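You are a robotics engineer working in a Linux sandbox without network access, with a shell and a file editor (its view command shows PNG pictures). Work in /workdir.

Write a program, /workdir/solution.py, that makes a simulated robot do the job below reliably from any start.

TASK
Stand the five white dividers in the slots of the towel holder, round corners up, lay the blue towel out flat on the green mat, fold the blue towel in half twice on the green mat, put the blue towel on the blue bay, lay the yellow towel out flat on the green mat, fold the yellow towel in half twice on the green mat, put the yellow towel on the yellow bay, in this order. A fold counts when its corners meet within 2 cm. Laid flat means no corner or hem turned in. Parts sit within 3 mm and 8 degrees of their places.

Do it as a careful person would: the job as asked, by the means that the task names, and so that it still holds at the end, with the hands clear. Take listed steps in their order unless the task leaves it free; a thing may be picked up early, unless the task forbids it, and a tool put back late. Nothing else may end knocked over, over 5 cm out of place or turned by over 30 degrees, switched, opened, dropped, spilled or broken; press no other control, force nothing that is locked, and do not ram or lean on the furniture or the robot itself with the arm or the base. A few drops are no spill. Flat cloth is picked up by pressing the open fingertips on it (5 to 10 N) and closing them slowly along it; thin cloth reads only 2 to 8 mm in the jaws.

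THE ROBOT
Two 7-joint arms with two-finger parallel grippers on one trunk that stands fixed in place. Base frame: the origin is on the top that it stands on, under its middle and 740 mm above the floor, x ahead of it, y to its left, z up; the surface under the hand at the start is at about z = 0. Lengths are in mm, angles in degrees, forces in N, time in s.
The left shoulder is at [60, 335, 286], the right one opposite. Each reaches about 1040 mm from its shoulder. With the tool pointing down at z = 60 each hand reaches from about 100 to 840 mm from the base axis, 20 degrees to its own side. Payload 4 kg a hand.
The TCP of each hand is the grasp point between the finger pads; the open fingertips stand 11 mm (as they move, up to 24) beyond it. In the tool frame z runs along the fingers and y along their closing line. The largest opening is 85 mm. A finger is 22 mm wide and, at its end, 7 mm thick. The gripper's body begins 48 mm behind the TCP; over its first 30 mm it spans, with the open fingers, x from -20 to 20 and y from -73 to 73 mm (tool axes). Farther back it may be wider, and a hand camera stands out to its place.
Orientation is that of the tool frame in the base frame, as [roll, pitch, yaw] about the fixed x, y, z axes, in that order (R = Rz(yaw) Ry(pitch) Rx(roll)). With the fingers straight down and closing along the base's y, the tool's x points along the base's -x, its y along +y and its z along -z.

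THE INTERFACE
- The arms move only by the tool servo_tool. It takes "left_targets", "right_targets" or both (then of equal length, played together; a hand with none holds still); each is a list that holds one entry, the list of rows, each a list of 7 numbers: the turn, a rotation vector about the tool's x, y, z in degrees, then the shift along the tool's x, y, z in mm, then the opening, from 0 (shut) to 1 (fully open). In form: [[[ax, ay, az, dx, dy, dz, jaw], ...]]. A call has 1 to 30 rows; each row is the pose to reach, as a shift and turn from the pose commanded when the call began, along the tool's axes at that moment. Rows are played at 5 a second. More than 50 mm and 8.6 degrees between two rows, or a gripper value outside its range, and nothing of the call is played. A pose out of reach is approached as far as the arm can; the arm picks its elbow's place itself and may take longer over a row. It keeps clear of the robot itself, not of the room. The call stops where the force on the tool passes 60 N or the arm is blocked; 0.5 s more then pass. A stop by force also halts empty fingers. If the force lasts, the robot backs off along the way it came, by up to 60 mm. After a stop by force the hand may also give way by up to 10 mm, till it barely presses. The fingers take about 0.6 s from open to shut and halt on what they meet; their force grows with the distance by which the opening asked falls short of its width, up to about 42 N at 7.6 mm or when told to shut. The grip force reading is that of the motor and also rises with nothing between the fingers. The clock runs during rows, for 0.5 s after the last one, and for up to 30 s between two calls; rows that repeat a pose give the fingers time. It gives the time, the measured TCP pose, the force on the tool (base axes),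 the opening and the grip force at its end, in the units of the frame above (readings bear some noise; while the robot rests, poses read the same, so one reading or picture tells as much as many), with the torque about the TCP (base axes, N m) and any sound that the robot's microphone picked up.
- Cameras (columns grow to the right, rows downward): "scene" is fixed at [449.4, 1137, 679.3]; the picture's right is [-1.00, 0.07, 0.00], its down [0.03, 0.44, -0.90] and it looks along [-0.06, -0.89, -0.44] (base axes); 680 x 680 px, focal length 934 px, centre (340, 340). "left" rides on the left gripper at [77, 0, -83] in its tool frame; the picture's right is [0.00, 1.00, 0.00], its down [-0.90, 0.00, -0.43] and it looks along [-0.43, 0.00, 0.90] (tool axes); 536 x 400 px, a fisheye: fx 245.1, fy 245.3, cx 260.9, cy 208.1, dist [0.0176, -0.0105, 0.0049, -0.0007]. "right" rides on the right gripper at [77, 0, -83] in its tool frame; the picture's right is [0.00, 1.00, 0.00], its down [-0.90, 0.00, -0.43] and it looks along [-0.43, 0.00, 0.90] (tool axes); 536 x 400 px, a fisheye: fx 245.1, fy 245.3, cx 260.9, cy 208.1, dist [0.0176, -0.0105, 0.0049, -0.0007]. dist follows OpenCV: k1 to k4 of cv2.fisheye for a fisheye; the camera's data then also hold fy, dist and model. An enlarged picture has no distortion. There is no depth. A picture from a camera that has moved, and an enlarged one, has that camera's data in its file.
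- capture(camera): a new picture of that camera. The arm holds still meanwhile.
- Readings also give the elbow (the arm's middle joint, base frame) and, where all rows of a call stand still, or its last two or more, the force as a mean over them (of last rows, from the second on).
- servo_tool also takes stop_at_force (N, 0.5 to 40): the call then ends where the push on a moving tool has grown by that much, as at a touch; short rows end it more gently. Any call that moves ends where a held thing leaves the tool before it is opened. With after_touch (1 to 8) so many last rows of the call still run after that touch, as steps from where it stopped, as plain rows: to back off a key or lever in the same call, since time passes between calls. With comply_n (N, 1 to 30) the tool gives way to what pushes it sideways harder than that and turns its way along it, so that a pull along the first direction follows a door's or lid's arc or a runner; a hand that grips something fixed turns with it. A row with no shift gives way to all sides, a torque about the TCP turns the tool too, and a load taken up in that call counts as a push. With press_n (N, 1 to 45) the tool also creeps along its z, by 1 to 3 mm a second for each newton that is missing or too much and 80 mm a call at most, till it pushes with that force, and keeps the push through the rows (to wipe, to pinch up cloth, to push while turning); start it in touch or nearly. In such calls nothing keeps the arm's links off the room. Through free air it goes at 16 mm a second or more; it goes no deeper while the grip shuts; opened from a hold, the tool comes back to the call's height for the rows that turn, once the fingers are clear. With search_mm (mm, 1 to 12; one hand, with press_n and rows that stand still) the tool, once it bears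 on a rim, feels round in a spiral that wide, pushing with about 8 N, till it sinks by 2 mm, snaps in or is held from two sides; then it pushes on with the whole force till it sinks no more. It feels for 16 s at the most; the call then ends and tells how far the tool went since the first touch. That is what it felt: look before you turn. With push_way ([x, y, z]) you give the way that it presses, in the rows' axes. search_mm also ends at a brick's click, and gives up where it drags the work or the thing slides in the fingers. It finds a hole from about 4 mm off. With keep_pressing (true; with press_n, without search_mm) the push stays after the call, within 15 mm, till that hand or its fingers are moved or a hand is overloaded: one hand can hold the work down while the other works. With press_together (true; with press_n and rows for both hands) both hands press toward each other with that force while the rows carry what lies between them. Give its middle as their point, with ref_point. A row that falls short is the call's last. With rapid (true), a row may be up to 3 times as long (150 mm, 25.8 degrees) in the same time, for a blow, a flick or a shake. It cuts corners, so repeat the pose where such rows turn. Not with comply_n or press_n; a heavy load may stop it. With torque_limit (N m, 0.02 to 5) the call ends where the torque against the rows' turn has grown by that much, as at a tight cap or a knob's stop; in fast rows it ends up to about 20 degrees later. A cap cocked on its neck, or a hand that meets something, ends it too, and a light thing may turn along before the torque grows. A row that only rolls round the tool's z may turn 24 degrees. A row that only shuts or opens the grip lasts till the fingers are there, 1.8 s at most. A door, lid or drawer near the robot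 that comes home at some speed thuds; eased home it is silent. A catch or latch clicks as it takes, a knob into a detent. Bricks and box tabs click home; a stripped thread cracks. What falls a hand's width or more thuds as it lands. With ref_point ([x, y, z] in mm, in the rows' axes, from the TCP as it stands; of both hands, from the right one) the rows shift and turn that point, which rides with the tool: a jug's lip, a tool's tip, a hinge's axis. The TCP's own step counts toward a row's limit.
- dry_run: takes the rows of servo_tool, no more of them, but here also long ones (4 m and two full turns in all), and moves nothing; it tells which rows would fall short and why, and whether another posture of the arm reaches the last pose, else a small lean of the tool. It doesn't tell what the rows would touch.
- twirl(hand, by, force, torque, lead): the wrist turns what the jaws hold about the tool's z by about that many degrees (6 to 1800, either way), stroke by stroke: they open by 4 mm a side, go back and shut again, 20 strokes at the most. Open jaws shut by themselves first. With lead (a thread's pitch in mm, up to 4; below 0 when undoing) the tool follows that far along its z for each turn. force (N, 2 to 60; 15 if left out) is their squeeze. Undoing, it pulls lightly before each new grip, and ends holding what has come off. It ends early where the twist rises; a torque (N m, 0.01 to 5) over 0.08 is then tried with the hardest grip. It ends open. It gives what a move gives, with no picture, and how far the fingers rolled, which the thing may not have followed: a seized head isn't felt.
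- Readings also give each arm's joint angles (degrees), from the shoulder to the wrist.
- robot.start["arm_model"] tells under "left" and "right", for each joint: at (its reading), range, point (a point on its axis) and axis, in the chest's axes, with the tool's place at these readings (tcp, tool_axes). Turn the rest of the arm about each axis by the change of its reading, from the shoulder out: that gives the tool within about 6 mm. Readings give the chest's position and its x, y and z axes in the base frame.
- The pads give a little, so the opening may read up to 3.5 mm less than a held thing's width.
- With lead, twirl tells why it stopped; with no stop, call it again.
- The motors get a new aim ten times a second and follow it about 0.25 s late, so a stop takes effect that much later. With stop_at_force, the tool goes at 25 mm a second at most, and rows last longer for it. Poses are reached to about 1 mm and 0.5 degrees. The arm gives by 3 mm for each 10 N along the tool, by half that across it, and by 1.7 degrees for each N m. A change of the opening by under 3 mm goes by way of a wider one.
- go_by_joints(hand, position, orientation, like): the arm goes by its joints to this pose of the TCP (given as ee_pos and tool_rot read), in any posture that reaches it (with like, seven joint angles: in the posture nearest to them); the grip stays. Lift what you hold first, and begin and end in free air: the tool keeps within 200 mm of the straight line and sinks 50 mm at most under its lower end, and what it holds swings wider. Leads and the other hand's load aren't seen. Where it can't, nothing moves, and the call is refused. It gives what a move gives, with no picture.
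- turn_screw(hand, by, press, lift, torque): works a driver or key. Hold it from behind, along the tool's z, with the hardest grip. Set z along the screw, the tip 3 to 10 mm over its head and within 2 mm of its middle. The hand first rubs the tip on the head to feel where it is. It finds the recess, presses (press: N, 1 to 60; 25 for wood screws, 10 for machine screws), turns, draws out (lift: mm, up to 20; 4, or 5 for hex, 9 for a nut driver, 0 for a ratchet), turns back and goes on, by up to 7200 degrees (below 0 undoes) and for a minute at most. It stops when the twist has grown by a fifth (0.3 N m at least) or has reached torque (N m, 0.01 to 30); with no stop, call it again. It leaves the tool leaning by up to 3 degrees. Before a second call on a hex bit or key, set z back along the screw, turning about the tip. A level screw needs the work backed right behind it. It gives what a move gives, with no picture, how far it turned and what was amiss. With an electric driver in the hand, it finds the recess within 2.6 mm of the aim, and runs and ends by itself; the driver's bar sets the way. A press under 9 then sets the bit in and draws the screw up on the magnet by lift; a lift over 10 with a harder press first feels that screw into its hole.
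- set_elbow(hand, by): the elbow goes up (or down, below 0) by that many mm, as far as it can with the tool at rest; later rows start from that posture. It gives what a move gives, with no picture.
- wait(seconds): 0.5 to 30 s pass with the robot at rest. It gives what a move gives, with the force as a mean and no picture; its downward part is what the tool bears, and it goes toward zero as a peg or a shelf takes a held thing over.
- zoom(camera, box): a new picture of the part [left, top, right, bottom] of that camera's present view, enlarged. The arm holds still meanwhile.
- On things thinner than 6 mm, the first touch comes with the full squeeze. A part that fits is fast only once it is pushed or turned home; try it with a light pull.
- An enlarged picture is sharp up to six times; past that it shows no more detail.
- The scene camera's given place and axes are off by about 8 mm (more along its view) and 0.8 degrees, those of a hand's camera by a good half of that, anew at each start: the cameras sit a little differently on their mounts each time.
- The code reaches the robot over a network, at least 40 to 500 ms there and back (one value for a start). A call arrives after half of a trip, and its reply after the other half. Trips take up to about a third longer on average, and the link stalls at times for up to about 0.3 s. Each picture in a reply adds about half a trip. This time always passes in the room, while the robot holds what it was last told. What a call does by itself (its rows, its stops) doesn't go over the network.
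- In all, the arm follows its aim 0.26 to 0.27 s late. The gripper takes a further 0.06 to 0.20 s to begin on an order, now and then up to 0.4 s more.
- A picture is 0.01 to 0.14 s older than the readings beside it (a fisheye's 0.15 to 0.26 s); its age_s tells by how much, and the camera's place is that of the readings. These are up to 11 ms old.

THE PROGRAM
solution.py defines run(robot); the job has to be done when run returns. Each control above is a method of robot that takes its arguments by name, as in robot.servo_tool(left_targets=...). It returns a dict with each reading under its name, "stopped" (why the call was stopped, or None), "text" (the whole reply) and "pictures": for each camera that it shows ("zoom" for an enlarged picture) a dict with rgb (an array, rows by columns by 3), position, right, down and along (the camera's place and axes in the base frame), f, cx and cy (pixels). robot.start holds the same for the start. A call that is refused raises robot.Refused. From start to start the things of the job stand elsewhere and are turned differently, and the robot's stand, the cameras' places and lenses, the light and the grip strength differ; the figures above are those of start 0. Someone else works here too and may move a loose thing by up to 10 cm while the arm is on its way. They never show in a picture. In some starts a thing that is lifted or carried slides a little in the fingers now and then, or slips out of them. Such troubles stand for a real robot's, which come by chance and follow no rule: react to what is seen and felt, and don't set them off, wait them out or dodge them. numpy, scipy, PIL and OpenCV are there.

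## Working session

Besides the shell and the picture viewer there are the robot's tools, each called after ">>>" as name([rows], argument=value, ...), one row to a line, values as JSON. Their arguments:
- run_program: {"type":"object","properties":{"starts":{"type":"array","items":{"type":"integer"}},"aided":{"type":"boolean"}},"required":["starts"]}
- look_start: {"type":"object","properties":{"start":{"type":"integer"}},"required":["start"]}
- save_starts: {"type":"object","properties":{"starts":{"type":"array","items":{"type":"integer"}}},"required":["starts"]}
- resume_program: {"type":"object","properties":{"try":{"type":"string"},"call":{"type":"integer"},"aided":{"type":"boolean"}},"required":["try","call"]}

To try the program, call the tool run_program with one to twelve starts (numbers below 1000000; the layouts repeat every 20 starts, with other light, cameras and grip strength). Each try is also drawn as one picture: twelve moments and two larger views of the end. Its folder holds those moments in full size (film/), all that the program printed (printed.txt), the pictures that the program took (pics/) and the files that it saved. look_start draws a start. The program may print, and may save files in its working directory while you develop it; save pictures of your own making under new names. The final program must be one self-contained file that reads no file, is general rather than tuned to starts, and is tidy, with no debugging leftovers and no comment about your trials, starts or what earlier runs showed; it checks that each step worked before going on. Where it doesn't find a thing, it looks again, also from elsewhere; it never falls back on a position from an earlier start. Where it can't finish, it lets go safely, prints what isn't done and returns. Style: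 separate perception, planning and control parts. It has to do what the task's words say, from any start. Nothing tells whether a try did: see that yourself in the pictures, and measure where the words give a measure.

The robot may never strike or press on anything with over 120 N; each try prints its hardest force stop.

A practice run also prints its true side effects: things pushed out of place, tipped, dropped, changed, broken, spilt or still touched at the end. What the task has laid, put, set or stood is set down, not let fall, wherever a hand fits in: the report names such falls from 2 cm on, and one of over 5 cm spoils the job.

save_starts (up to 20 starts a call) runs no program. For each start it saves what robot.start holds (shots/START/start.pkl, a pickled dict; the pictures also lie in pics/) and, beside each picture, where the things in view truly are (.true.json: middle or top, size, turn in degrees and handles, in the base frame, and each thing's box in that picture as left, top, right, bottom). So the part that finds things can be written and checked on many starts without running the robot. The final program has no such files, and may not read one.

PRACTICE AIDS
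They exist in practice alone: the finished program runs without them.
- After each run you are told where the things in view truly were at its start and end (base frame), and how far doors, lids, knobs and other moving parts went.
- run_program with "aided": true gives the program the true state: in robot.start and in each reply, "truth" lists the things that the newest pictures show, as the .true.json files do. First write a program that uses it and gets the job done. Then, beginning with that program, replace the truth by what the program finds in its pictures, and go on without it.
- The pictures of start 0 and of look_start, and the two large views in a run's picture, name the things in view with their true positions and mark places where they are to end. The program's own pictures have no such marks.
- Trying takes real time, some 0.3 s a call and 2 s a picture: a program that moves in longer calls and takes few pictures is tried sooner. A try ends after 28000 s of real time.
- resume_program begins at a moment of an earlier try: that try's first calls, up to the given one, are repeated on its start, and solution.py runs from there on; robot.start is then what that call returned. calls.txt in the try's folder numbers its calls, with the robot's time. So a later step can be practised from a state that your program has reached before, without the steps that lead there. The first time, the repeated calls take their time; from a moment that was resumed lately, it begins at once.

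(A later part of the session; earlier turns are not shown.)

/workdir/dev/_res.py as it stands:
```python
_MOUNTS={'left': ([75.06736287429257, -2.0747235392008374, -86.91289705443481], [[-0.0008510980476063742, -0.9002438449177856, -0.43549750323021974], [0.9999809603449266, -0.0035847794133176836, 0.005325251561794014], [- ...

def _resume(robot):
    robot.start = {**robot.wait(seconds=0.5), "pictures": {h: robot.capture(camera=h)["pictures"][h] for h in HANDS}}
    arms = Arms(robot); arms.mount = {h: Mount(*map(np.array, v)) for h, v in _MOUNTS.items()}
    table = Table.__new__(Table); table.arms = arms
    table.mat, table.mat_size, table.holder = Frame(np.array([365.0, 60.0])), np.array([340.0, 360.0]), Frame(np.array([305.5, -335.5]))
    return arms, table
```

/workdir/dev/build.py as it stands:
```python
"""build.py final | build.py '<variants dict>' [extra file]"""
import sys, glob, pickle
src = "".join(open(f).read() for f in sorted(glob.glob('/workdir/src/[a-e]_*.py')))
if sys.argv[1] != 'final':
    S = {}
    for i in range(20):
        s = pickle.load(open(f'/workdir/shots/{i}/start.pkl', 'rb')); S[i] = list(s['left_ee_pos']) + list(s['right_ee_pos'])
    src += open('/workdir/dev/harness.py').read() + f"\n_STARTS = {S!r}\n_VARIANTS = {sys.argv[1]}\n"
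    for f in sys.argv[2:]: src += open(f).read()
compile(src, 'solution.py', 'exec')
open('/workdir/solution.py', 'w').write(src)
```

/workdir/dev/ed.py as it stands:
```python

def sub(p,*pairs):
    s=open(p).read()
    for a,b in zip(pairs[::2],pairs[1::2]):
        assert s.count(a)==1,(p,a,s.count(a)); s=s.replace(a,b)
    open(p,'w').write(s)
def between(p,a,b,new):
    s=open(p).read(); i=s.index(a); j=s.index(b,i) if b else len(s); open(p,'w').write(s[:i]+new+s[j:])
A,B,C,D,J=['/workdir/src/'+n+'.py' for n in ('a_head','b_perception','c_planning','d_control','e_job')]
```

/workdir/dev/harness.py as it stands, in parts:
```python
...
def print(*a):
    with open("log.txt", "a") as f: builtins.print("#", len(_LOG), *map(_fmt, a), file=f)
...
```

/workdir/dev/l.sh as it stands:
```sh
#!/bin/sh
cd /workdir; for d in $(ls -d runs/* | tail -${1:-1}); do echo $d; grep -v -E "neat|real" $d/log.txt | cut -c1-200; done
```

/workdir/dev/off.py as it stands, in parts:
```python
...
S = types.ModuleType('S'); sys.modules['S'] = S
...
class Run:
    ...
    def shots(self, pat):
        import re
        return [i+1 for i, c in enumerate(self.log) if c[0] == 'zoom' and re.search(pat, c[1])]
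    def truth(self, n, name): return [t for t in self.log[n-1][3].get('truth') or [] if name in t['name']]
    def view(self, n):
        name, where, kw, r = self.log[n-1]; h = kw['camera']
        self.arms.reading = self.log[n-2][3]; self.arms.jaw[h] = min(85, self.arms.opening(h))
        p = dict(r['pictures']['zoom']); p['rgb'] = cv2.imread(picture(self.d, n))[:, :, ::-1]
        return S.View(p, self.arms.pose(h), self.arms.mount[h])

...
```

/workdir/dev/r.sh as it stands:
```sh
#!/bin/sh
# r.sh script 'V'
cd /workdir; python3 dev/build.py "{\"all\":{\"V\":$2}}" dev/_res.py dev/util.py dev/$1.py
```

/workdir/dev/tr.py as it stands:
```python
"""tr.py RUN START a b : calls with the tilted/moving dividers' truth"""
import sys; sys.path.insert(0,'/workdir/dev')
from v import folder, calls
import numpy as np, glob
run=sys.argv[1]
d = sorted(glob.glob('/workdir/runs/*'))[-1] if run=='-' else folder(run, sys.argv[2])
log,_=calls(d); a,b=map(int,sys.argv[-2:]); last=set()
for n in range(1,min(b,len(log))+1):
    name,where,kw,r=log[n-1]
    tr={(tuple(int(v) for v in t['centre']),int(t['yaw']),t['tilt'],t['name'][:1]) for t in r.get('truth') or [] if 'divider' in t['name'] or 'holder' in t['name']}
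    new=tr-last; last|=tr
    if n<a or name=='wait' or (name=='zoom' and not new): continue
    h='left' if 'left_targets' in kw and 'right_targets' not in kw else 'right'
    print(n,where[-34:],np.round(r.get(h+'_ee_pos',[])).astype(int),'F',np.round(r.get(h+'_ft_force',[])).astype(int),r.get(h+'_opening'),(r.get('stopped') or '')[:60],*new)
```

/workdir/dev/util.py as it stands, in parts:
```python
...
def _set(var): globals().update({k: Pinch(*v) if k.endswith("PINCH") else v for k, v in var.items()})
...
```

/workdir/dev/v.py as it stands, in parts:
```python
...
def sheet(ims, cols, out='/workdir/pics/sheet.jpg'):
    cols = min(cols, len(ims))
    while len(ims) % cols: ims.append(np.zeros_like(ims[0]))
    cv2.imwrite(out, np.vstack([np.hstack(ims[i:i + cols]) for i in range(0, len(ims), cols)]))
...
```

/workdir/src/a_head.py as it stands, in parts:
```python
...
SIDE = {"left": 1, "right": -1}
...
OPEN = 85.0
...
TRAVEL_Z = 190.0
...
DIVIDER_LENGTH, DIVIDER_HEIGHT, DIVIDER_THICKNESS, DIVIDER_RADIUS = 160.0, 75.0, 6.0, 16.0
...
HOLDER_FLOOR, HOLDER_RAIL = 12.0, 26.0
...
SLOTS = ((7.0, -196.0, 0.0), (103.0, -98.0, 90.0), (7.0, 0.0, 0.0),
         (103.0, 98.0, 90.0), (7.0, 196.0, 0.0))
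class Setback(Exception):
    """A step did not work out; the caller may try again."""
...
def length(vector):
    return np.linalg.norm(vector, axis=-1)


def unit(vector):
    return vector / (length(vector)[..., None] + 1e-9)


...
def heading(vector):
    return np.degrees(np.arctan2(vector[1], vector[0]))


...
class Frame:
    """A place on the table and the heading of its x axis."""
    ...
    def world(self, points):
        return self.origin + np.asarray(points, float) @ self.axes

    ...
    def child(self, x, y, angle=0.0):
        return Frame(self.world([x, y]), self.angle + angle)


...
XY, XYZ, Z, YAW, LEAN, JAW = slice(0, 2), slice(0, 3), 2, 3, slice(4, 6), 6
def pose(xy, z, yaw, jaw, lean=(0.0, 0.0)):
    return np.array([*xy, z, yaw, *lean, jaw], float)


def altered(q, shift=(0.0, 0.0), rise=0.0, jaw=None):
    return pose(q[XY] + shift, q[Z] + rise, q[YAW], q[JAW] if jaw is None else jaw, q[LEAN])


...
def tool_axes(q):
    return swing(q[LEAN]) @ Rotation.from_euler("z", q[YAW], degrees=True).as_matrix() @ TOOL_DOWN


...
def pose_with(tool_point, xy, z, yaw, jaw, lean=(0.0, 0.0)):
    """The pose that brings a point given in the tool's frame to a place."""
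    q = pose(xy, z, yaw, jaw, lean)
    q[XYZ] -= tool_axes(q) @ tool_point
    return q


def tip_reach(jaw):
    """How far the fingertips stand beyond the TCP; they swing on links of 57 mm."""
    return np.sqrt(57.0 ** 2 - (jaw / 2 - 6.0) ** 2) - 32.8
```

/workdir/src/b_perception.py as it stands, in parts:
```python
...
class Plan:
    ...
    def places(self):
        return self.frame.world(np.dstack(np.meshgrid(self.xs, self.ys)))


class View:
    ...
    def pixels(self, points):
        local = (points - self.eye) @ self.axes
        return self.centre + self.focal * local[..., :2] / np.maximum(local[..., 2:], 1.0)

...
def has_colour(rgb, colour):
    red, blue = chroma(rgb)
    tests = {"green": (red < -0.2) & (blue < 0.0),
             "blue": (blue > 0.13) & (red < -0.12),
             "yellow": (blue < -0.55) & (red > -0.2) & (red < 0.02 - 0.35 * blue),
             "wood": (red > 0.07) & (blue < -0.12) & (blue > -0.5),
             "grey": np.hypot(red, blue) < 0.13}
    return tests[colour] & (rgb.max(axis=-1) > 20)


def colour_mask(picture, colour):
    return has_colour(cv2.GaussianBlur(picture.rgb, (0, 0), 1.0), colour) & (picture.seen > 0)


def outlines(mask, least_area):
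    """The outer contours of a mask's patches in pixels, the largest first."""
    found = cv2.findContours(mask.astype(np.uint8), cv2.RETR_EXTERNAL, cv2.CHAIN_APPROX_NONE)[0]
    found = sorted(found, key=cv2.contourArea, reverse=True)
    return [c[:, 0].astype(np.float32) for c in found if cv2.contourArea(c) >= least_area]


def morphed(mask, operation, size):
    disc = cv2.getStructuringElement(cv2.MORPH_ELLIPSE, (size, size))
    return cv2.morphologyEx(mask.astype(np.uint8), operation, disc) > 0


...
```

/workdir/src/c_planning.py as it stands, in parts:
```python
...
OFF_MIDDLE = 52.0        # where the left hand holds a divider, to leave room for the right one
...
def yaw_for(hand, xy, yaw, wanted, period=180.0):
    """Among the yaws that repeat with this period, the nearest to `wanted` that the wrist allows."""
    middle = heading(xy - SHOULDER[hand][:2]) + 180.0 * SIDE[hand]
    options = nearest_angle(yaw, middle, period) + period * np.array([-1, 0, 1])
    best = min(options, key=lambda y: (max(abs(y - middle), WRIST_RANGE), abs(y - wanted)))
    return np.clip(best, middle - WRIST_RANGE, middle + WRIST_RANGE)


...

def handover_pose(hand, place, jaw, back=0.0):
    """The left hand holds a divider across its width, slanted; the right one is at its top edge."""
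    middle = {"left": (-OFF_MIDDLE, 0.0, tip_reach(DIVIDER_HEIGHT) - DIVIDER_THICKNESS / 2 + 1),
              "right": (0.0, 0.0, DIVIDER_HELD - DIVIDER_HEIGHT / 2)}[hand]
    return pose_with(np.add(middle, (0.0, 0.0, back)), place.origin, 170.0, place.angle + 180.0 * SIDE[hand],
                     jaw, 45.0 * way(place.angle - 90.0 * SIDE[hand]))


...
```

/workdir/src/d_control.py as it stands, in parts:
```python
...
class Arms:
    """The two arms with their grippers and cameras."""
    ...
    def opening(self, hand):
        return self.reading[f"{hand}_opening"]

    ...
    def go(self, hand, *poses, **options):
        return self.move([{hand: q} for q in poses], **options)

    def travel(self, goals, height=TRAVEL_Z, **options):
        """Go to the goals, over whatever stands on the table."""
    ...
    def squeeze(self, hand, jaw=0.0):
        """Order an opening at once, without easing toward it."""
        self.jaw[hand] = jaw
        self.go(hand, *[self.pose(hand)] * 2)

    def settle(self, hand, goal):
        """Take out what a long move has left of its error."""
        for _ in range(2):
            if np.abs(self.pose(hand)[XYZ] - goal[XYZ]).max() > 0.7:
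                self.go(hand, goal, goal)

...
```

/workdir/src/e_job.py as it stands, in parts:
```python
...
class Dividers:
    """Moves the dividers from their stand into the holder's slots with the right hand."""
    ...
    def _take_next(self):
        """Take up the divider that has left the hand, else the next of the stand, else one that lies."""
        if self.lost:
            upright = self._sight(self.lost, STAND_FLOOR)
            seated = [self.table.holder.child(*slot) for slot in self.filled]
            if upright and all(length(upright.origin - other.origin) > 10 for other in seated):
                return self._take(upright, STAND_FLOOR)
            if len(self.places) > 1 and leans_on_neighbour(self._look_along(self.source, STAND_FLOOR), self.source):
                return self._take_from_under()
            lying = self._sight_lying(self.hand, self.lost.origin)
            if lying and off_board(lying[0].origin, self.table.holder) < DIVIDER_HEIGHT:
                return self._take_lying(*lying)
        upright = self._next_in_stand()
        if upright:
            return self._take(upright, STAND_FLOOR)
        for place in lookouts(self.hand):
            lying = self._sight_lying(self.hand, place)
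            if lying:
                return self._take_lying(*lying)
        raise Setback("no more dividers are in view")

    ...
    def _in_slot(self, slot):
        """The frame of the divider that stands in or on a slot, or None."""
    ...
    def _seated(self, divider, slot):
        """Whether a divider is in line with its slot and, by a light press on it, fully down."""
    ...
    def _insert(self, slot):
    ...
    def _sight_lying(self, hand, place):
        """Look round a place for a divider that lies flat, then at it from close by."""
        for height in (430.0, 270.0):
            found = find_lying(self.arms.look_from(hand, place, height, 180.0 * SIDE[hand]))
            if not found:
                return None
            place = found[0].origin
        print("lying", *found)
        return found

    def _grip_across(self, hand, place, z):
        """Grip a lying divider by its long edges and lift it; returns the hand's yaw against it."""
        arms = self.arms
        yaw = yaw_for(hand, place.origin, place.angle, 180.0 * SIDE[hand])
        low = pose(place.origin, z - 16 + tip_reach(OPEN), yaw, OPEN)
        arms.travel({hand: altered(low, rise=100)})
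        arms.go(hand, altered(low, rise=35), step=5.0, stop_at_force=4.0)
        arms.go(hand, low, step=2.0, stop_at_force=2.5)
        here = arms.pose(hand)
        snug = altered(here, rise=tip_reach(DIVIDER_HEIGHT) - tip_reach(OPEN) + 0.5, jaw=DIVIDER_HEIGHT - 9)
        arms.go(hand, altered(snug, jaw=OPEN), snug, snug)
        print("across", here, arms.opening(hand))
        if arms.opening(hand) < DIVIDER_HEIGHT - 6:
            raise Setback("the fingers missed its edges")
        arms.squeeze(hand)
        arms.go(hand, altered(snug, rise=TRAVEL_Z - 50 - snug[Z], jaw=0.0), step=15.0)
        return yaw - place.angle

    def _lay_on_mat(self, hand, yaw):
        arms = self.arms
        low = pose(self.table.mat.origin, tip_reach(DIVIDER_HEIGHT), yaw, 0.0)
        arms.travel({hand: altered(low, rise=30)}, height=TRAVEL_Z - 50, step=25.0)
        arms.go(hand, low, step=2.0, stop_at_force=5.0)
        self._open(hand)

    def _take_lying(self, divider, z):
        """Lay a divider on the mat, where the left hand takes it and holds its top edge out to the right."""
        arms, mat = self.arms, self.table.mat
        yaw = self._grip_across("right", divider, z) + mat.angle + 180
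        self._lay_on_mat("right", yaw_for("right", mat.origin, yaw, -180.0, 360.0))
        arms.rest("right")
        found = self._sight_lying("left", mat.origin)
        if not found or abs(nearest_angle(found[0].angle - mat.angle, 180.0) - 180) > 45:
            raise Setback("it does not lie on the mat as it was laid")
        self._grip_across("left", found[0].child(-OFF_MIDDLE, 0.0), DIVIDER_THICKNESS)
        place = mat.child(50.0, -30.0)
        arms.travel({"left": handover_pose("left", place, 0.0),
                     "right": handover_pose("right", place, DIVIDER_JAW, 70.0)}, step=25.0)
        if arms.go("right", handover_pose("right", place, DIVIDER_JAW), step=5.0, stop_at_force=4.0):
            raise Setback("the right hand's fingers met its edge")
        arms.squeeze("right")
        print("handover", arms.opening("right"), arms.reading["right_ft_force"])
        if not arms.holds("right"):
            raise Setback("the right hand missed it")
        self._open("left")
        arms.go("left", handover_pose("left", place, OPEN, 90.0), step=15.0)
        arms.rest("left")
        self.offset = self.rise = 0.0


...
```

View /workdir/pics/sheet.jpg

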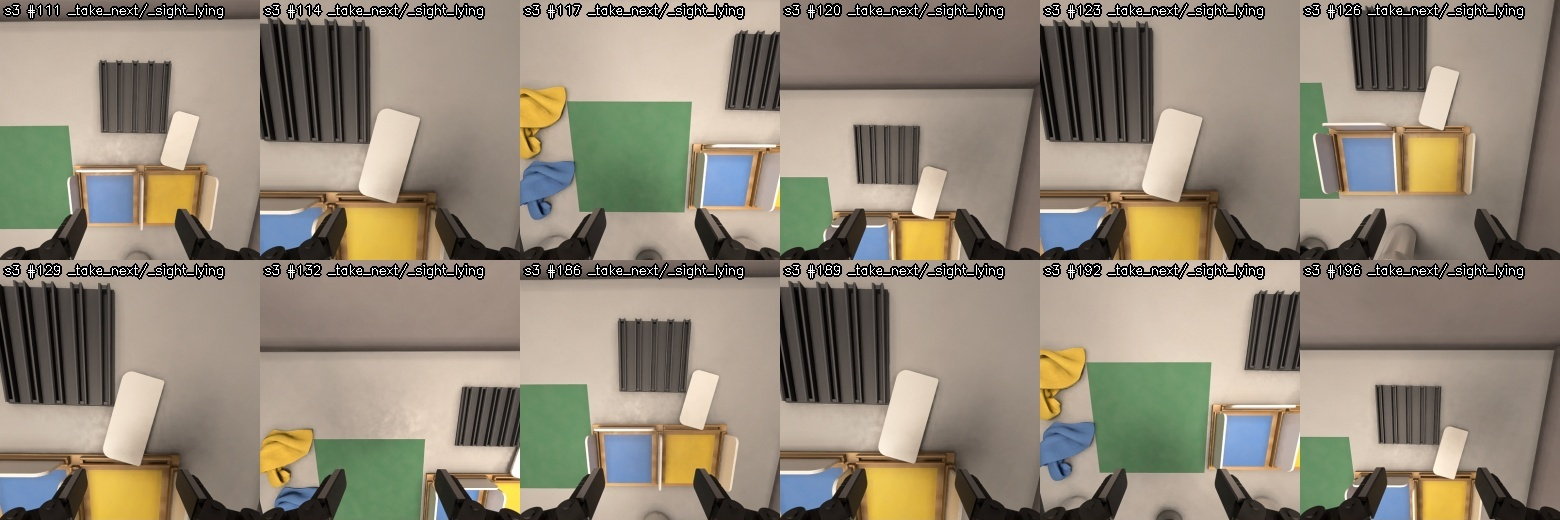

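```bash
cd /workdir && python3 - <<'E'
import sys; sys.path.insert(0,'dev')
from ed import *
between(B,'def find_lying(','@dataclass\nclass Corner','''@dataclass
class Plate(Frame):
    """The upper face of a lying divider, with y toward its round corners and the lean of its normal."""
    z: float = 0.0
    lean: tuple = (0.0, 0.0)


def fit_plate(view, pixels, guess):
    """A lying divider fitted to an outline in a view, or None if that has not its shape."""
    rays = np.c_[(pixels - view.centre) / view.focal, np.ones(len(pixels))] @ view.axes.T

    def misfit(x):
        axes = tool_axes(np.r_[x, 0.0])
        eye, along = (view.eye - x[XYZ]) @ axes, rays @ axes
        points = eye[:2] - along[:, :2] * eye[2] / along[:, 2:]
        radius = DIVIDER_RADIUS * (points[:, 1] > 0)
        beyond = np.abs(points) - (DIVIDER_LENGTH / 2, DIVIDER_HEIGHT / 2) + radius[:, None]
        return np.r_[length(beyond.clip(0)) + beyond.max(axis=1).clip(None, 0) - radius, x[LEAN] / 30]

    fits = [least_squares(misfit, [*guess.origin, HOLDER_FLOOR, guess.angle + turn, *lean], loss="soft_l1")
            for turn in (0.0, 180.0) for lean in (10 * guess.axes[1], -10 * guess.axes[1])]
    fit = min(fits, key=lambda fit: fit.cost)
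    if np.percentile(np.abs(fit.fun), 90) > 1.5 or not -15 < fit.x[Z] < 65:
        return None
    return Plate(fit.x[XY], fit.x[YAW], fit.x[Z], fit.x[LEAN])


def sharpest_edge(picture, contour, reach=5):
    """A contour's points moved sideways to where the picture darkens most on the way out."""
    along = unit(np.roll(contour, -4, axis=0) - np.roll(contour, 4, axis=0))
    outward, steps = np.c_[-along[:, 1], along[:, 0]], np.arange(-1.0, reach, 0.25)
    where = (contour[:, None] + outward[:, None] * steps[:, None]).astype(np.float32)
    fall = -ndimage.gaussian_filter1d(cv2.remap(picture, where, None, cv2.INTER_LINEAR), 2.0, order=1)
    return contour + outward * steps[fall.argmax(axis=1), None]


def find_lying(view):
    """A divider that lies on its face, from the even white patches that sharp edges enclose."""
    plan = view.plan(Frame(view.eye[:2]), (0.7 * view.eye[2],) * 2, HOLDER_FLOOR)
    white = plan.rgb[..., 2]
    slope = ndimage.gaussian_gradient_magnitude(np.log(white + 2.0), 1.2)
    bright = plan.seen & (white > 0.7 * np.median(white[colour_mask(plan, "grey")]))
    for sharpness in (0.008, 0.012, 0.018, 0.027):
        patches, _ = ndimage.label(morphed(bright & (slope < sharpness), cv2.MORPH_OPEN, 5))
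        areas = np.bincount(patches.ravel()) / (DIVIDER_LENGTH * DIVIDER_HEIGHT)
        for label in np.flatnonzero((areas > 0.55) & (areas < 1.3)):
            points = plan.world(sharpest_edge(white, outlines(patches == label, 0)[0])[::3])
            guess = Frame(points.mean(axis=0), heading(np.linalg.eigh(np.cov(points.T))[1][:, 1]))
            plate = fit_plate(view, view.pixels(np.c_[points, np.full(len(points), HOLDER_FLOOR)]), guess)
            if plate:
                return plate
    return None


''')
E
cp runs/056_start3/mounts.pk runs/060_start3/; cat > dev/o_lying.py <<'E'
import sys,time; sys.path.insert(0,'/workdir/dev')
from off import *
def show(r,ns):
    tr={(tuple(t['centre']),t['yaw'],t['tilt'],tuple(t['foot_top_z'])) for n in ns for t in r.truth(n,'white') if t['tilt']>30}
    print(r.d[-12:],tr); t=time.time()
    for n in ns:
        v=r.view(n); f=find_lying(v)
        print('   ',n,np.round(v.eye).astype(int),f and (np.round(f.origin).astype(int).tolist(),int(f.z),int(f.angle),np.round(f.lean).astype(int).tolist()),end='')
    print('  t',round(time.time()-t,1))
for s in (0,3,5,8,9,10,11):
    r=Run(56,s); show(r,r.shots('_overview')[-5:])
r=Run(60,3); show(r,[111,114,120,126])
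E
python3 dev/o_lying.py
```

```text
s/056_start0 {((311.0, -490.0, 23.0), 0.0, 101, (12.0, 33.0))}
    111 [ 440 -337  449] None    114 [ 320 -220  450] ([312, -490], 21, -1, [-2, -4])    117 [ 321 -450  451] ([311, -489], 20, 358, [2, -18])    121 [ 560 -450  449] ([314, -490], 14, 180, [11, -3])    124 [ 561 -219  450] None  t 0.8
s/056_start3 {((488.0, -446.0, 17.0), -16.0, 93, (-1.0, 34.0))}
    65 [ 441 -337  450] ([488, -447], 16, 344, [-9, 0])    68 [ 319 -221  451] ([489, -447], 15, 344, [-9, 0])    71 [ 318 -449  447] ([489, -446], 17, 344, [-10, 0])    74 [ 562 -447  450] ([488, -446], 15, 344, [-10, -1])    77 [ 560 -221  451] ([488, -447], 15, 343, [-11, 0])  t 0.7
s/056_start5 {((492.0, -302.0, 19.0), 52.0, 86, (12.0, 27.0))}
    153 [ 438 -336  446] ([492, -302], 19, 232, [3, 0])    156 [ 320 -217  452] ([493, -302], 18, 231, [4, -3])    159 [ 319 -453  450] ([493, -301], 19, 232, [3, -1])    163 [ 558 -449  452] ([491, -301], 18, 232, [4, -1])    166 [ 559 -220  449] ([492, -302], 19, 232, [4, -1])  t 0.5
s/056_start8 {((543.0, -173.0, 3.0), 12.0, 90, (0.0, 6.0))}
    165 [ 440 -333  449] ([545, -169], -4, -168, [3, -2])    168 [ 317 -222  451] ([549, -172], -8, -167, [2, 1])    171 [ 323 -451  450] None    174 [ 561 -446  451] None    178 [ 559 -220  452] ([543, -171], -2, -167, [2, -8])  t 0.6
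s/056_start9 set()
    127 [ 438 -334  450] None    130 [ 319 -221  449] None    133 [ 321 -450  454] None    136 [ 562 -451  443] None    139 [ 561 -217  449] None  t 0.6
/056_start10 {((305.0, -486.0, 22.0), 0.0, 101, (12.0, 32.0))}
    96 [ 438 -335  451] None    99 [ 322 -220  450] ([304, -487], 21, 359, [0, -10])    102 [ 318 -450  452] ([305, -486], 20, 359, [-1, -15])    106 [ 560 -448  449] ([310, -487], 13, 180, [14, -3])    109 [ 558 -221  451] None  t 0.5
/056_start11 {((528.0, -438.0, 18.0), 20.0, 107, (-1.0, 38.0))}
    151 [ 438 -334  450] ([529, -439], 18, -159, [-2, 15])    154 [ 320 -222  450] ([530, -439], 19, -159, [-2, 17])    157 [ 319 -448  449] ([528, -437], 23, -159, [-3, 16])    161 [ 560 -449  450] ([529, -438], 15, -159, [-4, 16])    164 [ 558 -220  452] ([528, -441], 17, -159, [-2, 16])  t 0.5Traceback (most recent call last):
  File "/workdir/dev/o_lying.py", line 12, in <module>
    r=Run(60,3); show(r,[111,114,120,126])
  File "/workdir/dev/off.py", line 10, in __init__
    self.arms = S.Arms(types.SimpleNamespace(start=st))
                ~~~~~~^^^^^^^^^^^^^^^^^^^^^^^^^^^^^^^^^
  File "<string>", line 835, in __init__
KeyError: 'left'
```

```bash
cd /workdir && python3 - <<'E'
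s=open('dev/off.py').read().replace("        self.arms = S.Arms(","        if 'left' not in st.get('pictures', {}): st = {**self.log[0][3], 'pictures': {h: self.log[i][3]['pictures'][h] for i, h in ((1, 'left'), (2, 'right'))}}\n        self.arms = S.Arms(")
open('dev/off.py','w').write(s)
E
python3 - <<'E'
import sys,time; sys.path.insert(0,'/workdir/dev')
exec(open('/workdir/dev/o_lying.py').read().split('for s in')[0])
r=Run(60,3); show(r,[111,114,120,126])
r8=Run(56,8); tiles=[]
for r_,n in ((r8,165),(r8,178),(r8,174),(r,114)):
    v=r_.view(n); c=(543,-173) if r_ is r8 else (488,-446)
    p=v.plan(Frame(np.array(c,float)),(110,110),6); w=p.rgb[...,2]
    sl=ndimage.gaussian_gradient_magnitude(np.log(w+2),1.2)
    tiles.append(np.vstack([p.rgb[...,::-1].clip(0,255),np.dstack([(sl*6000).clip(0,255)]*3)]))
cv2.imwrite('/workdir/pics/sheet.jpg',np.hstack(tiles))
E
```

```text
s/060_start3 {((488.0, -446.0, 17.0), -16.0, 93, (-1.0, 34.0))}
    111 [ 442 -301  430] ([488, -447], 16, 344, [-9, 0])    114 [ 487 -449  267] ([488, -447], 17, 344, [-10, -1])    120 [ 597 -384  430] ([488, -447], 16, 344, [-10, 1])    126 [ 330 -422  431] ([489, -446], 17, 344, [-9, 0])  t 0.5[ WARN:0@1.001] global loadsave.cpp:1063 imwrite_ Unsupported depth image for selected encoder is fallbacked to CV_8U.
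```

View /workdir/pics/sheet.jpg

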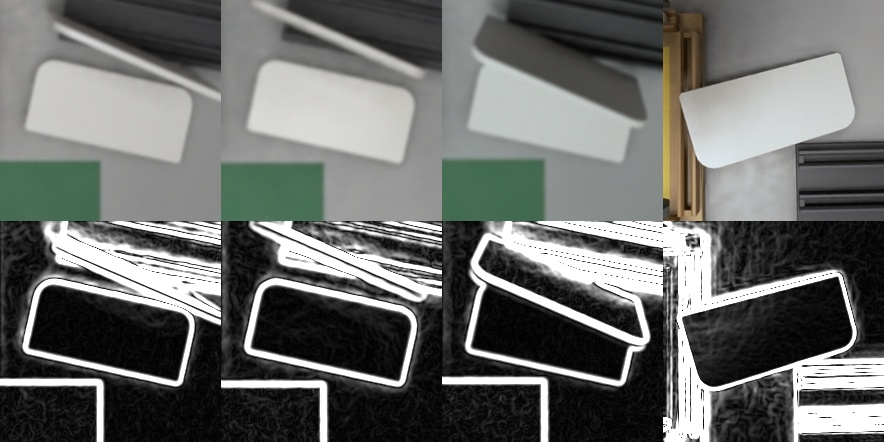

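```bash
cd /workdir && python3 - <<'E'
import sys; sys.path.insert(0,'dev')
from ed import *
sub(B,'contour, reach=5','contour, reach=7')
sub(C,'def handover_pose(','''def plate_pose(plate, yaw, gap, jaw):
    """The hand square over a lying divider, its fingertips this far short of it."""
    return pose_with((0.0, 0.0, tip_reach(max(jaw, DIVIDER_HEIGHT)) + gap), plate.origin, plate.z, yaw, jaw, plate.lean)


def handover_pose(''')
between(J,'    def _grip_across(','    def _lay_on_mat','''    def _grip_across(self, hand, plate):
        """Grip a lying divider by its long edges and lift it; returns the hand's yaw against it."""
        arms = self.arms
        yaw = yaw_for(hand, plate.origin, plate.angle, 180.0 * SIDE[hand])
        near = plate_pose(plate, yaw, 15, OPEN)
        arms.travel({hand: altered(near, rise=80)})
        if arms.go(hand, near, step=5.0, stop_at_force=4.0):
            raise Setback("there is no room for the hand over it")
        arms.settle(hand, near)
        arms.go(hand, plate_pose(plate, yaw, -12, OPEN), step=2.0, stop_at_force=2.5)
        gap = 15.5 - length(arms.pose(hand)[XYZ] - near[XYZ])
        snug = plate_pose(plate, yaw, gap, DIVIDER_HEIGHT - 9)
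        arms.go(hand, altered(snug, jaw=OPEN), snug, snug)
        print("across", gap, arms.opening(hand))
        if arms.opening(hand) < DIVIDER_HEIGHT - 6:
            raise Setback("the fingers missed its edges")
        arms.squeeze(hand)
        arms.go(hand, altered(snug, rise=TRAVEL_Z - 50 - snug[Z], jaw=0.0), step=15.0)
        return yaw - plate.angle

''')
sub(J,'print("lying", *found)','print("lying", found.origin, found.z, found.angle, found.lean)',
'place = found[0].origin','place = found.origin',
'def _take_lying(self, divider, z)','def _take_lying(self, plate)',
'self._grip_across("right", divider, z)','self._grip_across("right", plate)',
'found[0].angle - mat.angle','found.angle - mat.angle',
'self._grip_across("left", found[0].child(-OFF_MIDDLE, 0.0), DIVIDER_THICKNESS)','self._grip_across("left", Plate(found.world([-OFF_MIDDLE, 0.0]), found.angle))',
'lying[0].origin','lying.origin')
s=open(J).read().replace('self._take_lying(*lying)','self._take_lying(lying)'); open(J,'w').write(s)
E
cat > dev/x_ly.py <<'E'
def _custom_run(robot):
    _set(V)
    arms, table = _resume(robot)
    d = Dividers(arms, table); d.source = Frame(np.array([600.0, -316.0]))
    d._take_lying(d._sight_lying("right", np.array(V["at"], float)))
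    d._insert(SLOTS[V["slot"]])
    d._seated(d._in_slot(SLOTS[V["slot"]]), SLOTS[V["slot"]])
E
sh dev/r.sh x_ly '{"at":(488,-446),"slot":1}'
```

```text
(no output)
```

>>> resume_program(try="060_start3", call=220, aided=true)

```text
start 3: the program ran to its end; ended at 357 s after 15 calls; force stops 0; side effects: th panel0 is still touched; picture: runs/061_start3/film.png
truly, at the start (base frame, mm): white divider middle [599.0, -400.0, 44.0], turned -1.0 degrees; white divider middle [600.0, -358.0, 44.0], turned -1.0 degrees; white divider middle [600.0, -316.0, 44.0], turned -1.0 degrees; white divider middle [601.0, -274.0, 44.0], turned -1.0 degrees; white divider middle [602.0, -232.0, 44.0], turned -1.0 degrees; blue towel middle [281.0, 348.0, 23.0], its own corners [[221.0, 386.0, 3.0], [297.0, 330.0, 4.0], [364.0, 234.0, 12.0], [226.0, 411.0, 38.0]], 27% lying open; green mat top [365.0, 60.0, 0.0], turned -90.0 degrees; blue bay top [305.0, -237.0, 12.0], turned -90.0 degrees; yellow towel middle [481.0, 348.0, 23.0], its own corners [[421.0, 386.0, 3.0], [497.0, 330.0, 4.0], [566.0, 236.0, 12.0], [426.0, 409.0, 37.0]], 27% lying open; yellow bay top [305.0, -433.0, 12.0], turned -90.0 degrees; divider stand middle [600.0, -316.0, 9.0], turned -1.0 degrees; wooden towel holder middle [315.0, -335.0, 13.0], turned -90.0 degrees
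truly, at the end (base frame, mm): white divider middle [488.0, -446.0, 17.0], turned -16.0 degrees; white divider middle [310.0, -531.0, 50.0], turned 0.0 degrees; white divider middle [408.0, -238.0, 50.0], turned 90.0 degrees; white divider middle [311.0, -335.0, 50.0], turned 0.0 degrees; white divider middle [311.0, -140.0, 50.0], turned 0.0 degrees; blue towel middle [281.0, 348.0, 23.0], its own corners [[221.0, 386.0, 3.0], [297.0, 330.0, 4.0], [364.0, 234.0, 12.0], [226.0, 411.0, 38.0]], 27% lying open; green mat top [365.0, 60.0, 0.0], turned -90.0 degrees; blue bay top [305.0, -238.0, 12.0], turned -90.0 degrees; yellow towel middle [481.0, 348.0, 23.0], its own corners [[421.0, 386.0, 3.0], [497.0, 330.0, 4.0], [566.0, 236.0, 12.0], [426.0, 409.0, 37.0]], 27% lying open; yellow bay top [305.0, -433.0, 12.0], turned -90.0 degrees; divider stand middle [600.0, -316.0, 9.0], turned -1.0 degrees; wooden towel holder middle [315.0, -336.0, 13.0], turned -90.0 degrees
```

```bash
cd /workdir && sh dev/l.sh; python3 dev/tr.py - 8 60
```

```text
runs/061_start3
# 0 variant 16 {'V': {'at': (488, -446), 'slot': 1}}
# 10 lying [488.1 -446.8] 17.9 344.4 [-9.6 -0.9]
# 15 across 5.2 66.4
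# 15 CRASH Traceback (most recent call last):
  File "solution.py", line 1594, in run
    ~~~~~~~~~~~~~~~~~~~~~~~~~~~~~~~~~~~~~~~^^^^^^^^^
  File "solution.py", line 1641, in _custom_run
    d._take_lying(d._sight_lying("right", np.array(V["at"], float)))
    ~~~~~~~~~~~~~^^^^^^^^^^^^^^^^^^^^^^^^^^^^^^^^^^^^^^^^^^^^^^^^^^^
  File "solution.py", line 1237, in _take_lying
    yaw = self._grip_across("right", plate) + mat.angle + 180
          ~~~~~~~~~~~~~~~~~^^^^^^^^^^^^^^^^
  File "solution.py", line 1222, in _grip_across
    raise Setback("the fingers missed its edges")
<run_path>.Setback: the fingers missed its edges

8 _run/_sight_lying/look_from/travel [ 432 -447  162] F [0 0 1] 85.1 
11 un/_take_lying/_grip_across/travel [ 492 -446  124] F [1 0 0] 85.1 
12 ustom_run/_take_lying/_grip_across [ 492 -445   43] F [0 0 0] 84.9 
13 un/_take_lying/_grip_across/settle [ 493 -446   43] F [0 1 0] 85.1 
14 ustom_run/_take_lying/_grip_across [ 492 -447   33] F [ 0 -1  1] 85.1 stopped in row 8 (right hand): the force on the tool changed
15 ustom_run/_take_lying/_grip_across [ 492 -446   37] F [1 1 1] 66.4 
```

```bash
cd /workdir && python3 - <<'E'
import sys; sys.path.insert(0,'dev')
from ed import *
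between(C,'def plate_pose(','def handover_pose(','''def plate_pose(plate, yaw, along, gap, jaw):
    """The hand square over a lying divider, its fingertips short of it by a gap."""
    middle = (along * np.cos(np.radians(yaw - plate.angle)), 0.0, tip_reach(max(jaw, DIVIDER_HEIGHT)) + gap)
    return pose_with(middle, plate.origin, plate.z, yaw, jaw, plate.lean)


''')
between(J,'    def _grip_across(','        arms.go(hand, altered(snug, jaw=OPEN)','''    def _grip_across(self, hand, plate, places):
        """Grip a lying divider by its long edges and lift it; returns the hand's yaw against it."""
        arms = self.arms
        yaw = yaw_for(hand, plate.origin, plate.angle, 180.0 * SIDE[hand])
        arms.travel({hand: plate_pose(plate, yaw, places[0], 90, OPEN)})
        for along in places:
            near = plate_pose(plate, yaw, along, 15, OPEN)
            if arms.go(hand, near, step=5.0, stop_at_force=4.0):
                continue
            arms.settle(hand, near)
            arms.go(hand, plate_pose(plate, yaw, along, -10, OPEN), step=2.0, stop_at_force=2.5)
            gap = 15.5 - length(arms.pose(hand)[XYZ] - near[XYZ])
            if gap < 0:
                break
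            arms.go(hand, near)
        else:
            raise Setback("there is no room for the fingers beside it")
        snug = plate_pose(plate, yaw, along, gap, DIVIDER_HEIGHT - 9)
''')
sub(J,'self._grip_across("right", plate)','self._grip_across("right", plate, (0.0, -30.0, 30.0, -OFF_MIDDLE, OFF_MIDDLE))',
'Plate(found.world([-OFF_MIDDLE, 0.0]), found.angle))','Plate(found.origin, found.angle, DIVIDER_THICKNESS / 2), (-OFF_MIDDLE,))')
E
sh dev/r.sh x_ly '{"at":(488,-446),"slot":1}'
```

```text
(no output)
```

>>> resume_program(try="060_start3", call=220, aided=true)

```text
start 3: the program ran to its end; ended at 391 s after 29 calls; force stops 0; side effects: none; picture: runs/062_start3/film.png
truly, at the start (base frame, mm): white divider middle [599.0, -400.0, 44.0], turned -1.0 degrees; white divider middle [600.0, -358.0, 44.0], turned -1.0 degrees; white divider middle [600.0, -316.0, 44.0], turned -1.0 degrees; white divider middle [601.0, -274.0, 44.0], turned -1.0 degrees; white divider middle [602.0, -232.0, 44.0], turned -1.0 degrees; blue towel middle [281.0, 348.0, 23.0], its own corners [[221.0, 386.0, 3.0], [297.0, 330.0, 4.0], [364.0, 234.0, 12.0], [226.0, 411.0, 38.0]], 27% lying open; green mat top [365.0, 60.0, 0.0], turned -90.0 degrees; blue bay top [305.0, -237.0, 12.0], turned -90.0 degrees; yellow towel middle [481.0, 348.0, 23.0], its own corners [[421.0, 386.0, 3.0], [497.0, 330.0, 4.0], [566.0, 236.0, 12.0], [426.0, 409.0, 37.0]], 27% lying open; yellow bay top [305.0, -433.0, 12.0], turned -90.0 degrees; divider stand middle [600.0, -316.0, 9.0], turned -1.0 degrees; wooden towel holder middle [315.0, -335.0, 13.0], turned -90.0 degrees
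truly, at the end (base frame, mm): white divider middle [364.0, 60.0, 3.0], turned -180.0 degrees; white divider middle [310.0, -531.0, 50.0], turned 0.0 degrees; white divider middle [408.0, -238.0, 50.0], turned 90.0 degrees; white divider middle [311.0, -335.0, 50.0], turned 0.0 degrees; white divider middle [311.0, -140.0, 50.0], turned 0.0 degrees; blue towel middle [281.0, 348.0, 23.0], its own corners [[221.0, 386.0, 3.0], [297.0, 330.0, 4.0], [364.0, 234.0, 12.0], [226.0, 411.0, 38.0]], 27% lying open; green mat top [365.0, 60.0, 0.0], turned -90.0 degrees; blue bay top [305.0, -238.0, 12.0], turned -90.0 degrees; yellow towel middle [481.0, 348.0, 23.0], its own corners [[421.0, 386.0, 3.0], [497.0, 330.0, 4.0], [566.0, 236.0, 12.0], [426.0, 409.0, 37.0]], 27% lying open; yellow bay top [305.0, -433.0, 12.0], turned -90.0 degrees; wooden towel holder middle [315.0, -336.0, 13.0], turned -90.0 degrees; divider stand middle [600.0, -316.0, 9.0], turned -1.0 degrees
```

```bash
cd /workdir && sed -i 's/grep -v -E "neat|real"/grep -v -E "neat|real|^ +[~^]+$|^  File"/' dev/l.sh; sh dev/l.sh; python3 dev/tr.py - 14 70
```

```text
runs/062_start3
# 0 variant 16 {'V': {'at': (488, -446), 'slot': 1}}
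# 10 lying [488.0 -446.5] 18.1 344.6 [-10.2 -1.7]
# 16 across -7.4 74.7
# 29 CRASH Traceback (most recent call last):
    d._take_lying(d._sight_lying("right", np.array(V["at"], float)))
    raise Setback("it does not lie on the mat as it was laid")
<run_path>.Setback: it does not lie on the mat as it was laid

14 un/_take_lying/_grip_across/settle [ 492 -446   44] F [ 0  0 -1] 85.0 
15 ustom_run/_take_lying/_grip_across [ 489 -447   21] F [-1  0  0] 85.0 stopped in row 13 (right hand): the force on the tool change
16 ustom_run/_take_lying/_grip_across [ 490 -446   26] F [0 1 1] 74.7  ((489, -446, 17), -16, 93, 'w')
17 n/_take_lying/_grip_across/squeeze [ 490 -446   26] F [0 0 1] 74.7 
18 ustom_run/_take_lying/_grip_across [ 488 -445  141] F [-1  0 -1] 74.7  ((487, -445, 132), -16, 93, 'w')
19 run/_take_lying/_lay_on_mat/travel [366  60  94] F [ 0  0 -1] 74.7  ((366, 60, 85), -180, 88, 'w')
20 run/_take_lying/_lay_on_mat/travel [366  60  48] F [ 0  0 -1] 74.7  ((366, 59, 39), -180, 88, 'w')
21 custom_run/_take_lying/_lay_on_mat [364  60  15] F [0 0 0] 74.7 stopped in row 17 (right hand): the force on the tool change ((364, 60, 6), -180, 88, 'w')
22 ke_lying/_lay_on_mat/_open/squeeze [364  60  15] F [0 0 0] 85.2  ((364, 60, 3), -180, 90, 'w')
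23 custom_run/_take_lying/rest/travel [ 460 -386  270] F [ 0  0 -1] 85.2 
24 ying/_sight_lying/look_from/travel [311  56 327] F [0 0 0] 85.2 
27 ying/_sight_lying/look_from/travel [ 254 -213  169] F [-1  0  1] 85.2 
```

```bash
cd /workdir && python3 - <<'E'
import sys; sys.path.insert(0,'dev')
from ed import *
sub(B,'''    bright = plan.seen & (white > 0.7 * np.median(white[colour_mask(plan, "grey")]))
''','''    bright = colour_mask(plan, "white") & (white > 0.7 * np.median(white[colour_mask(plan, "grey")]))
''','''             "grey": np.hypot(red, blue) < 0.13}''','''             "white": np.hypot(red, blue) < 0.22,
             "grey": np.hypot(red, blue) < 0.13}''',
'or not -15 < fit.x[Z] < 65:','or not -15 < fit.x[Z] < 65 or length(fit.x[LEAN]) > 45:')
E
sh dev/r.sh x_ly '{"at":(488,-446),"slot":1}'
```

```text
(no output)
```

>>> resume_program(try="060_start3", call=220, aided=true)

```text
start 3: the program ran to its end; ended at 458 s after 60 calls; force stops 0; side effects: none; picture: runs/063_start3/film.png
truly, at the start (base frame, mm): white divider middle [599.0, -400.0, 44.0], turned -1.0 degrees; white divider middle [600.0, -358.0, 44.0], turned -1.0 degrees; white divider middle [600.0, -316.0, 44.0], turned -1.0 degrees; white divider middle [601.0, -274.0, 44.0], turned -1.0 degrees; white divider middle [602.0, -232.0, 44.0], turned -1.0 degrees; blue towel middle [281.0, 348.0, 23.0], its own corners [[221.0, 386.0, 3.0], [297.0, 330.0, 4.0], [364.0, 234.0, 12.0], [226.0, 411.0, 38.0]], 27% lying open; green mat top [365.0, 60.0, 0.0], turned -90.0 degrees; blue bay top [305.0, -237.0, 12.0], turned -90.0 degrees; yellow towel middle [481.0, 348.0, 23.0], its own corners [[421.0, 386.0, 3.0], [497.0, 330.0, 4.0], [566.0, 236.0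, 12.0], [426.0, 409.0, 37.0]], 27% lying open; yellow bay top [305.0, -433.0, 12.0], turned -90.0 degrees; divider stand middle [600.0, -316.0, 9.0], turned -1.0 degrees; wooden towel holder middle [315.0, -335.0, 13.0], turned -90.0 degrees
truly, at the end (base frame, mm): white divider middle [408.0, -432.0, 50.0], turned -90.0 degrees; white divider middle [310.0, -531.0, 50.0], turned 0.0 degrees; white divider middle [408.0, -238.0, 50.0], turned 90.0 degrees; white divider middle [311.0, -335.0, 50.0], turned 0.0 degrees; white divider middle [311.0, -140.0, 50.0], turned 0.0 degrees; blue towel middle [281.0, 348.0, 23.0], its own corners [[221.0, 386.0, 3.0], [297.0, 330.0, 4.0], [364.0, 234.0, 12.0], [226.0, 411.0, 38.0]], 27% lying open; green mat top [365.0, 60.0, 0.0], turned -90.0 degrees; blue bay top [305.0, -238.0, 12.0], turned -90.0 degrees; yellow towel middle [481.0, 348.0, 23.0], its own corners [[421.0, 386.0, 3.0], [497.0, 330.0, 4.0], [566.0, 236.0, 12.0], [426.0, 409.0, 37.0]], 27% lying open; yellow bay top [305.0, -433.0, 12.0], turned -90.0 degrees; wooden towel holder middle [315.0, -336.0, 13.0], turned -90.0 degrees; divider stand middle [600.0, -316.0, 9.0], turned -1.0 degrees
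```

```bash
cd /workdir && sh dev/l.sh; python3 dev/tr.py - 28 70
```

```text
runs/063_start3
# 0 variant 16 {'V': {'at': (488, -446), 'slot': 1}}
# 10 lying [487.9 -446.7] 18.0 344.5 [-9.8 -1.2]
# 15 across -10.0 74.7
# 28 lying [368.2 61.1] 3.6 -179.9 [-3.0 1.7]
# 33 across -2.8 74.7
# 38 handover 6.1 [-0.4 2.8 1.8]
# 48 seat 14.9
# 52 feel 26.9 True 4.9
# 60 seated [1.0 -0.4] 0.0 True -0.2
29 un/_take_lying/_grip_across/travel [422  59 103] F [ 0 -1  0] 85.2 
30 ustom_run/_take_lying/_grip_across [421  62  30] F [0 0 0] 85.2 
31 un/_take_lying/_grip_across/settle [420  61  29] F [ 0 -1 -1] 85.2 
32 ustom_run/_take_lying/_grip_across [419  62  11] F [ 0 -1  0] 85.2 stopped in row 11 (left hand): the force on the tool changed
33 ustom_run/_take_lying/_grip_across [420  61  16] F [-1  0  0] 74.7  ((367, 61, 3), 180, 90, 'w')
34 n/_take_lying/_grip_across/squeeze [420  61  16] F [1 0 0] 74.7 
35 ustom_run/_take_lying/_grip_across [421  60 140] F [ 0 -1 -1] 74.7  ((368, 60, 128), -180, 90, 'w')
36 _custom_run/_take_lying/travel [413 -43 244] F [0 0 0] 26.4  ((414, 32, 169), 180, 45, 'w')
37 _custom_run/_take_lying [416   4 195] F [0 0 0] 26.4  ((414, 33, 170), 180, 45, 'w')
38 _custom_run/_take_lying/squeeze [416   4 195] F [0 3 2] 6.1  ((414, 31, 168), -180, 45, 'w')
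39 stom_run/_take_lying/_open/squeeze [467  42 179] F [0 0 0] 85.3  ((414, 30, 167), 180, 45, 'w')
40 _custom_run/_take_lying [468 102 244] F [ 0  0 -1] 85.3 
41 n/_take_lying/rest/travel/_untwist [416   3 194] F [0 0 0] 6.1 
42 custom_run/_take_lying/rest/travel [459 385 271] F [0 0 0] 85.3 
43 _custom_run/_insert/travel [ 411 -432  188] F [0 0 0] 6.1  ((411, -435, 144), -90, 0, 'w')
46 _custom_run/_insert/_lower [ 408 -434  115] F [1 0 0] 6.1  ((408, -437, 70), -90, 0, 'w')
47 _custom_run/_insert/_lower/settle [ 408 -434  114] F [0 0 0] 6.1  ((408, -438, 70), -90, 1, 'w')
48 _custom_run/_insert/_lower [ 408 -434   99] F [0 1 1] 6.1 stopped in row 7 (right hand): the force on the tool changed ((408, -439, 55), -90, 4, 'w')
49 custom_run/_insert/_lower/_feel_in [ 408 -432  126] F [0 0 0] 6.1  ((408, -441, 83), -90, 10, 'w')
50 custom_run/_insert/_lower/_feel_in [ 408 -431  104] F [0 0 0] 6.1 stopped in row 9 (right hand): the force on the tool changed ((408, -440, 61), -90, 8, 'w')
51 custom_run/_insert/_lower/_feel_in [ 407 -431  107] F [1 1 0] 6.1  ((407, -439, 64), -90, 8, 'w')
52 custom_run/_insert/_lower/_feel_in [ 408 -421  106] F [-2  0  0] 6.1 stopped in row 20 (right hand): the force on the tool change ((408, -429, 63), -90, 8, 'w')
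53 custom_run/_insert/_lower/_feel_in [ 408 -430   94] F [-1  0  1] 6.1 stopped in row 12 (right hand): the force on the tool change ((408, -433, 50), -90, 0, 'w')
54 _custom_run/_insert/_open/squeeze [ 408 -429   93] F [ 0 -1  0] 26.2  ((408, -432, 50), -90, 0, 'w')
55 om_run/_in_slot/_look_along/travel [ 407 -432  155] F [ 1  0 -1] 26.2 
58 _custom_run/_seated [ 410 -433  130] F [0 0 1] 0.0 
59 _custom_run/_seated [ 408 -433  111] F [-1  0  0] 0.0 stopped in row 9 (right hand): the force on the tool changed
60 _custom_run/_seated [ 409 -432  140] F [0 1 0] 0.0 
```

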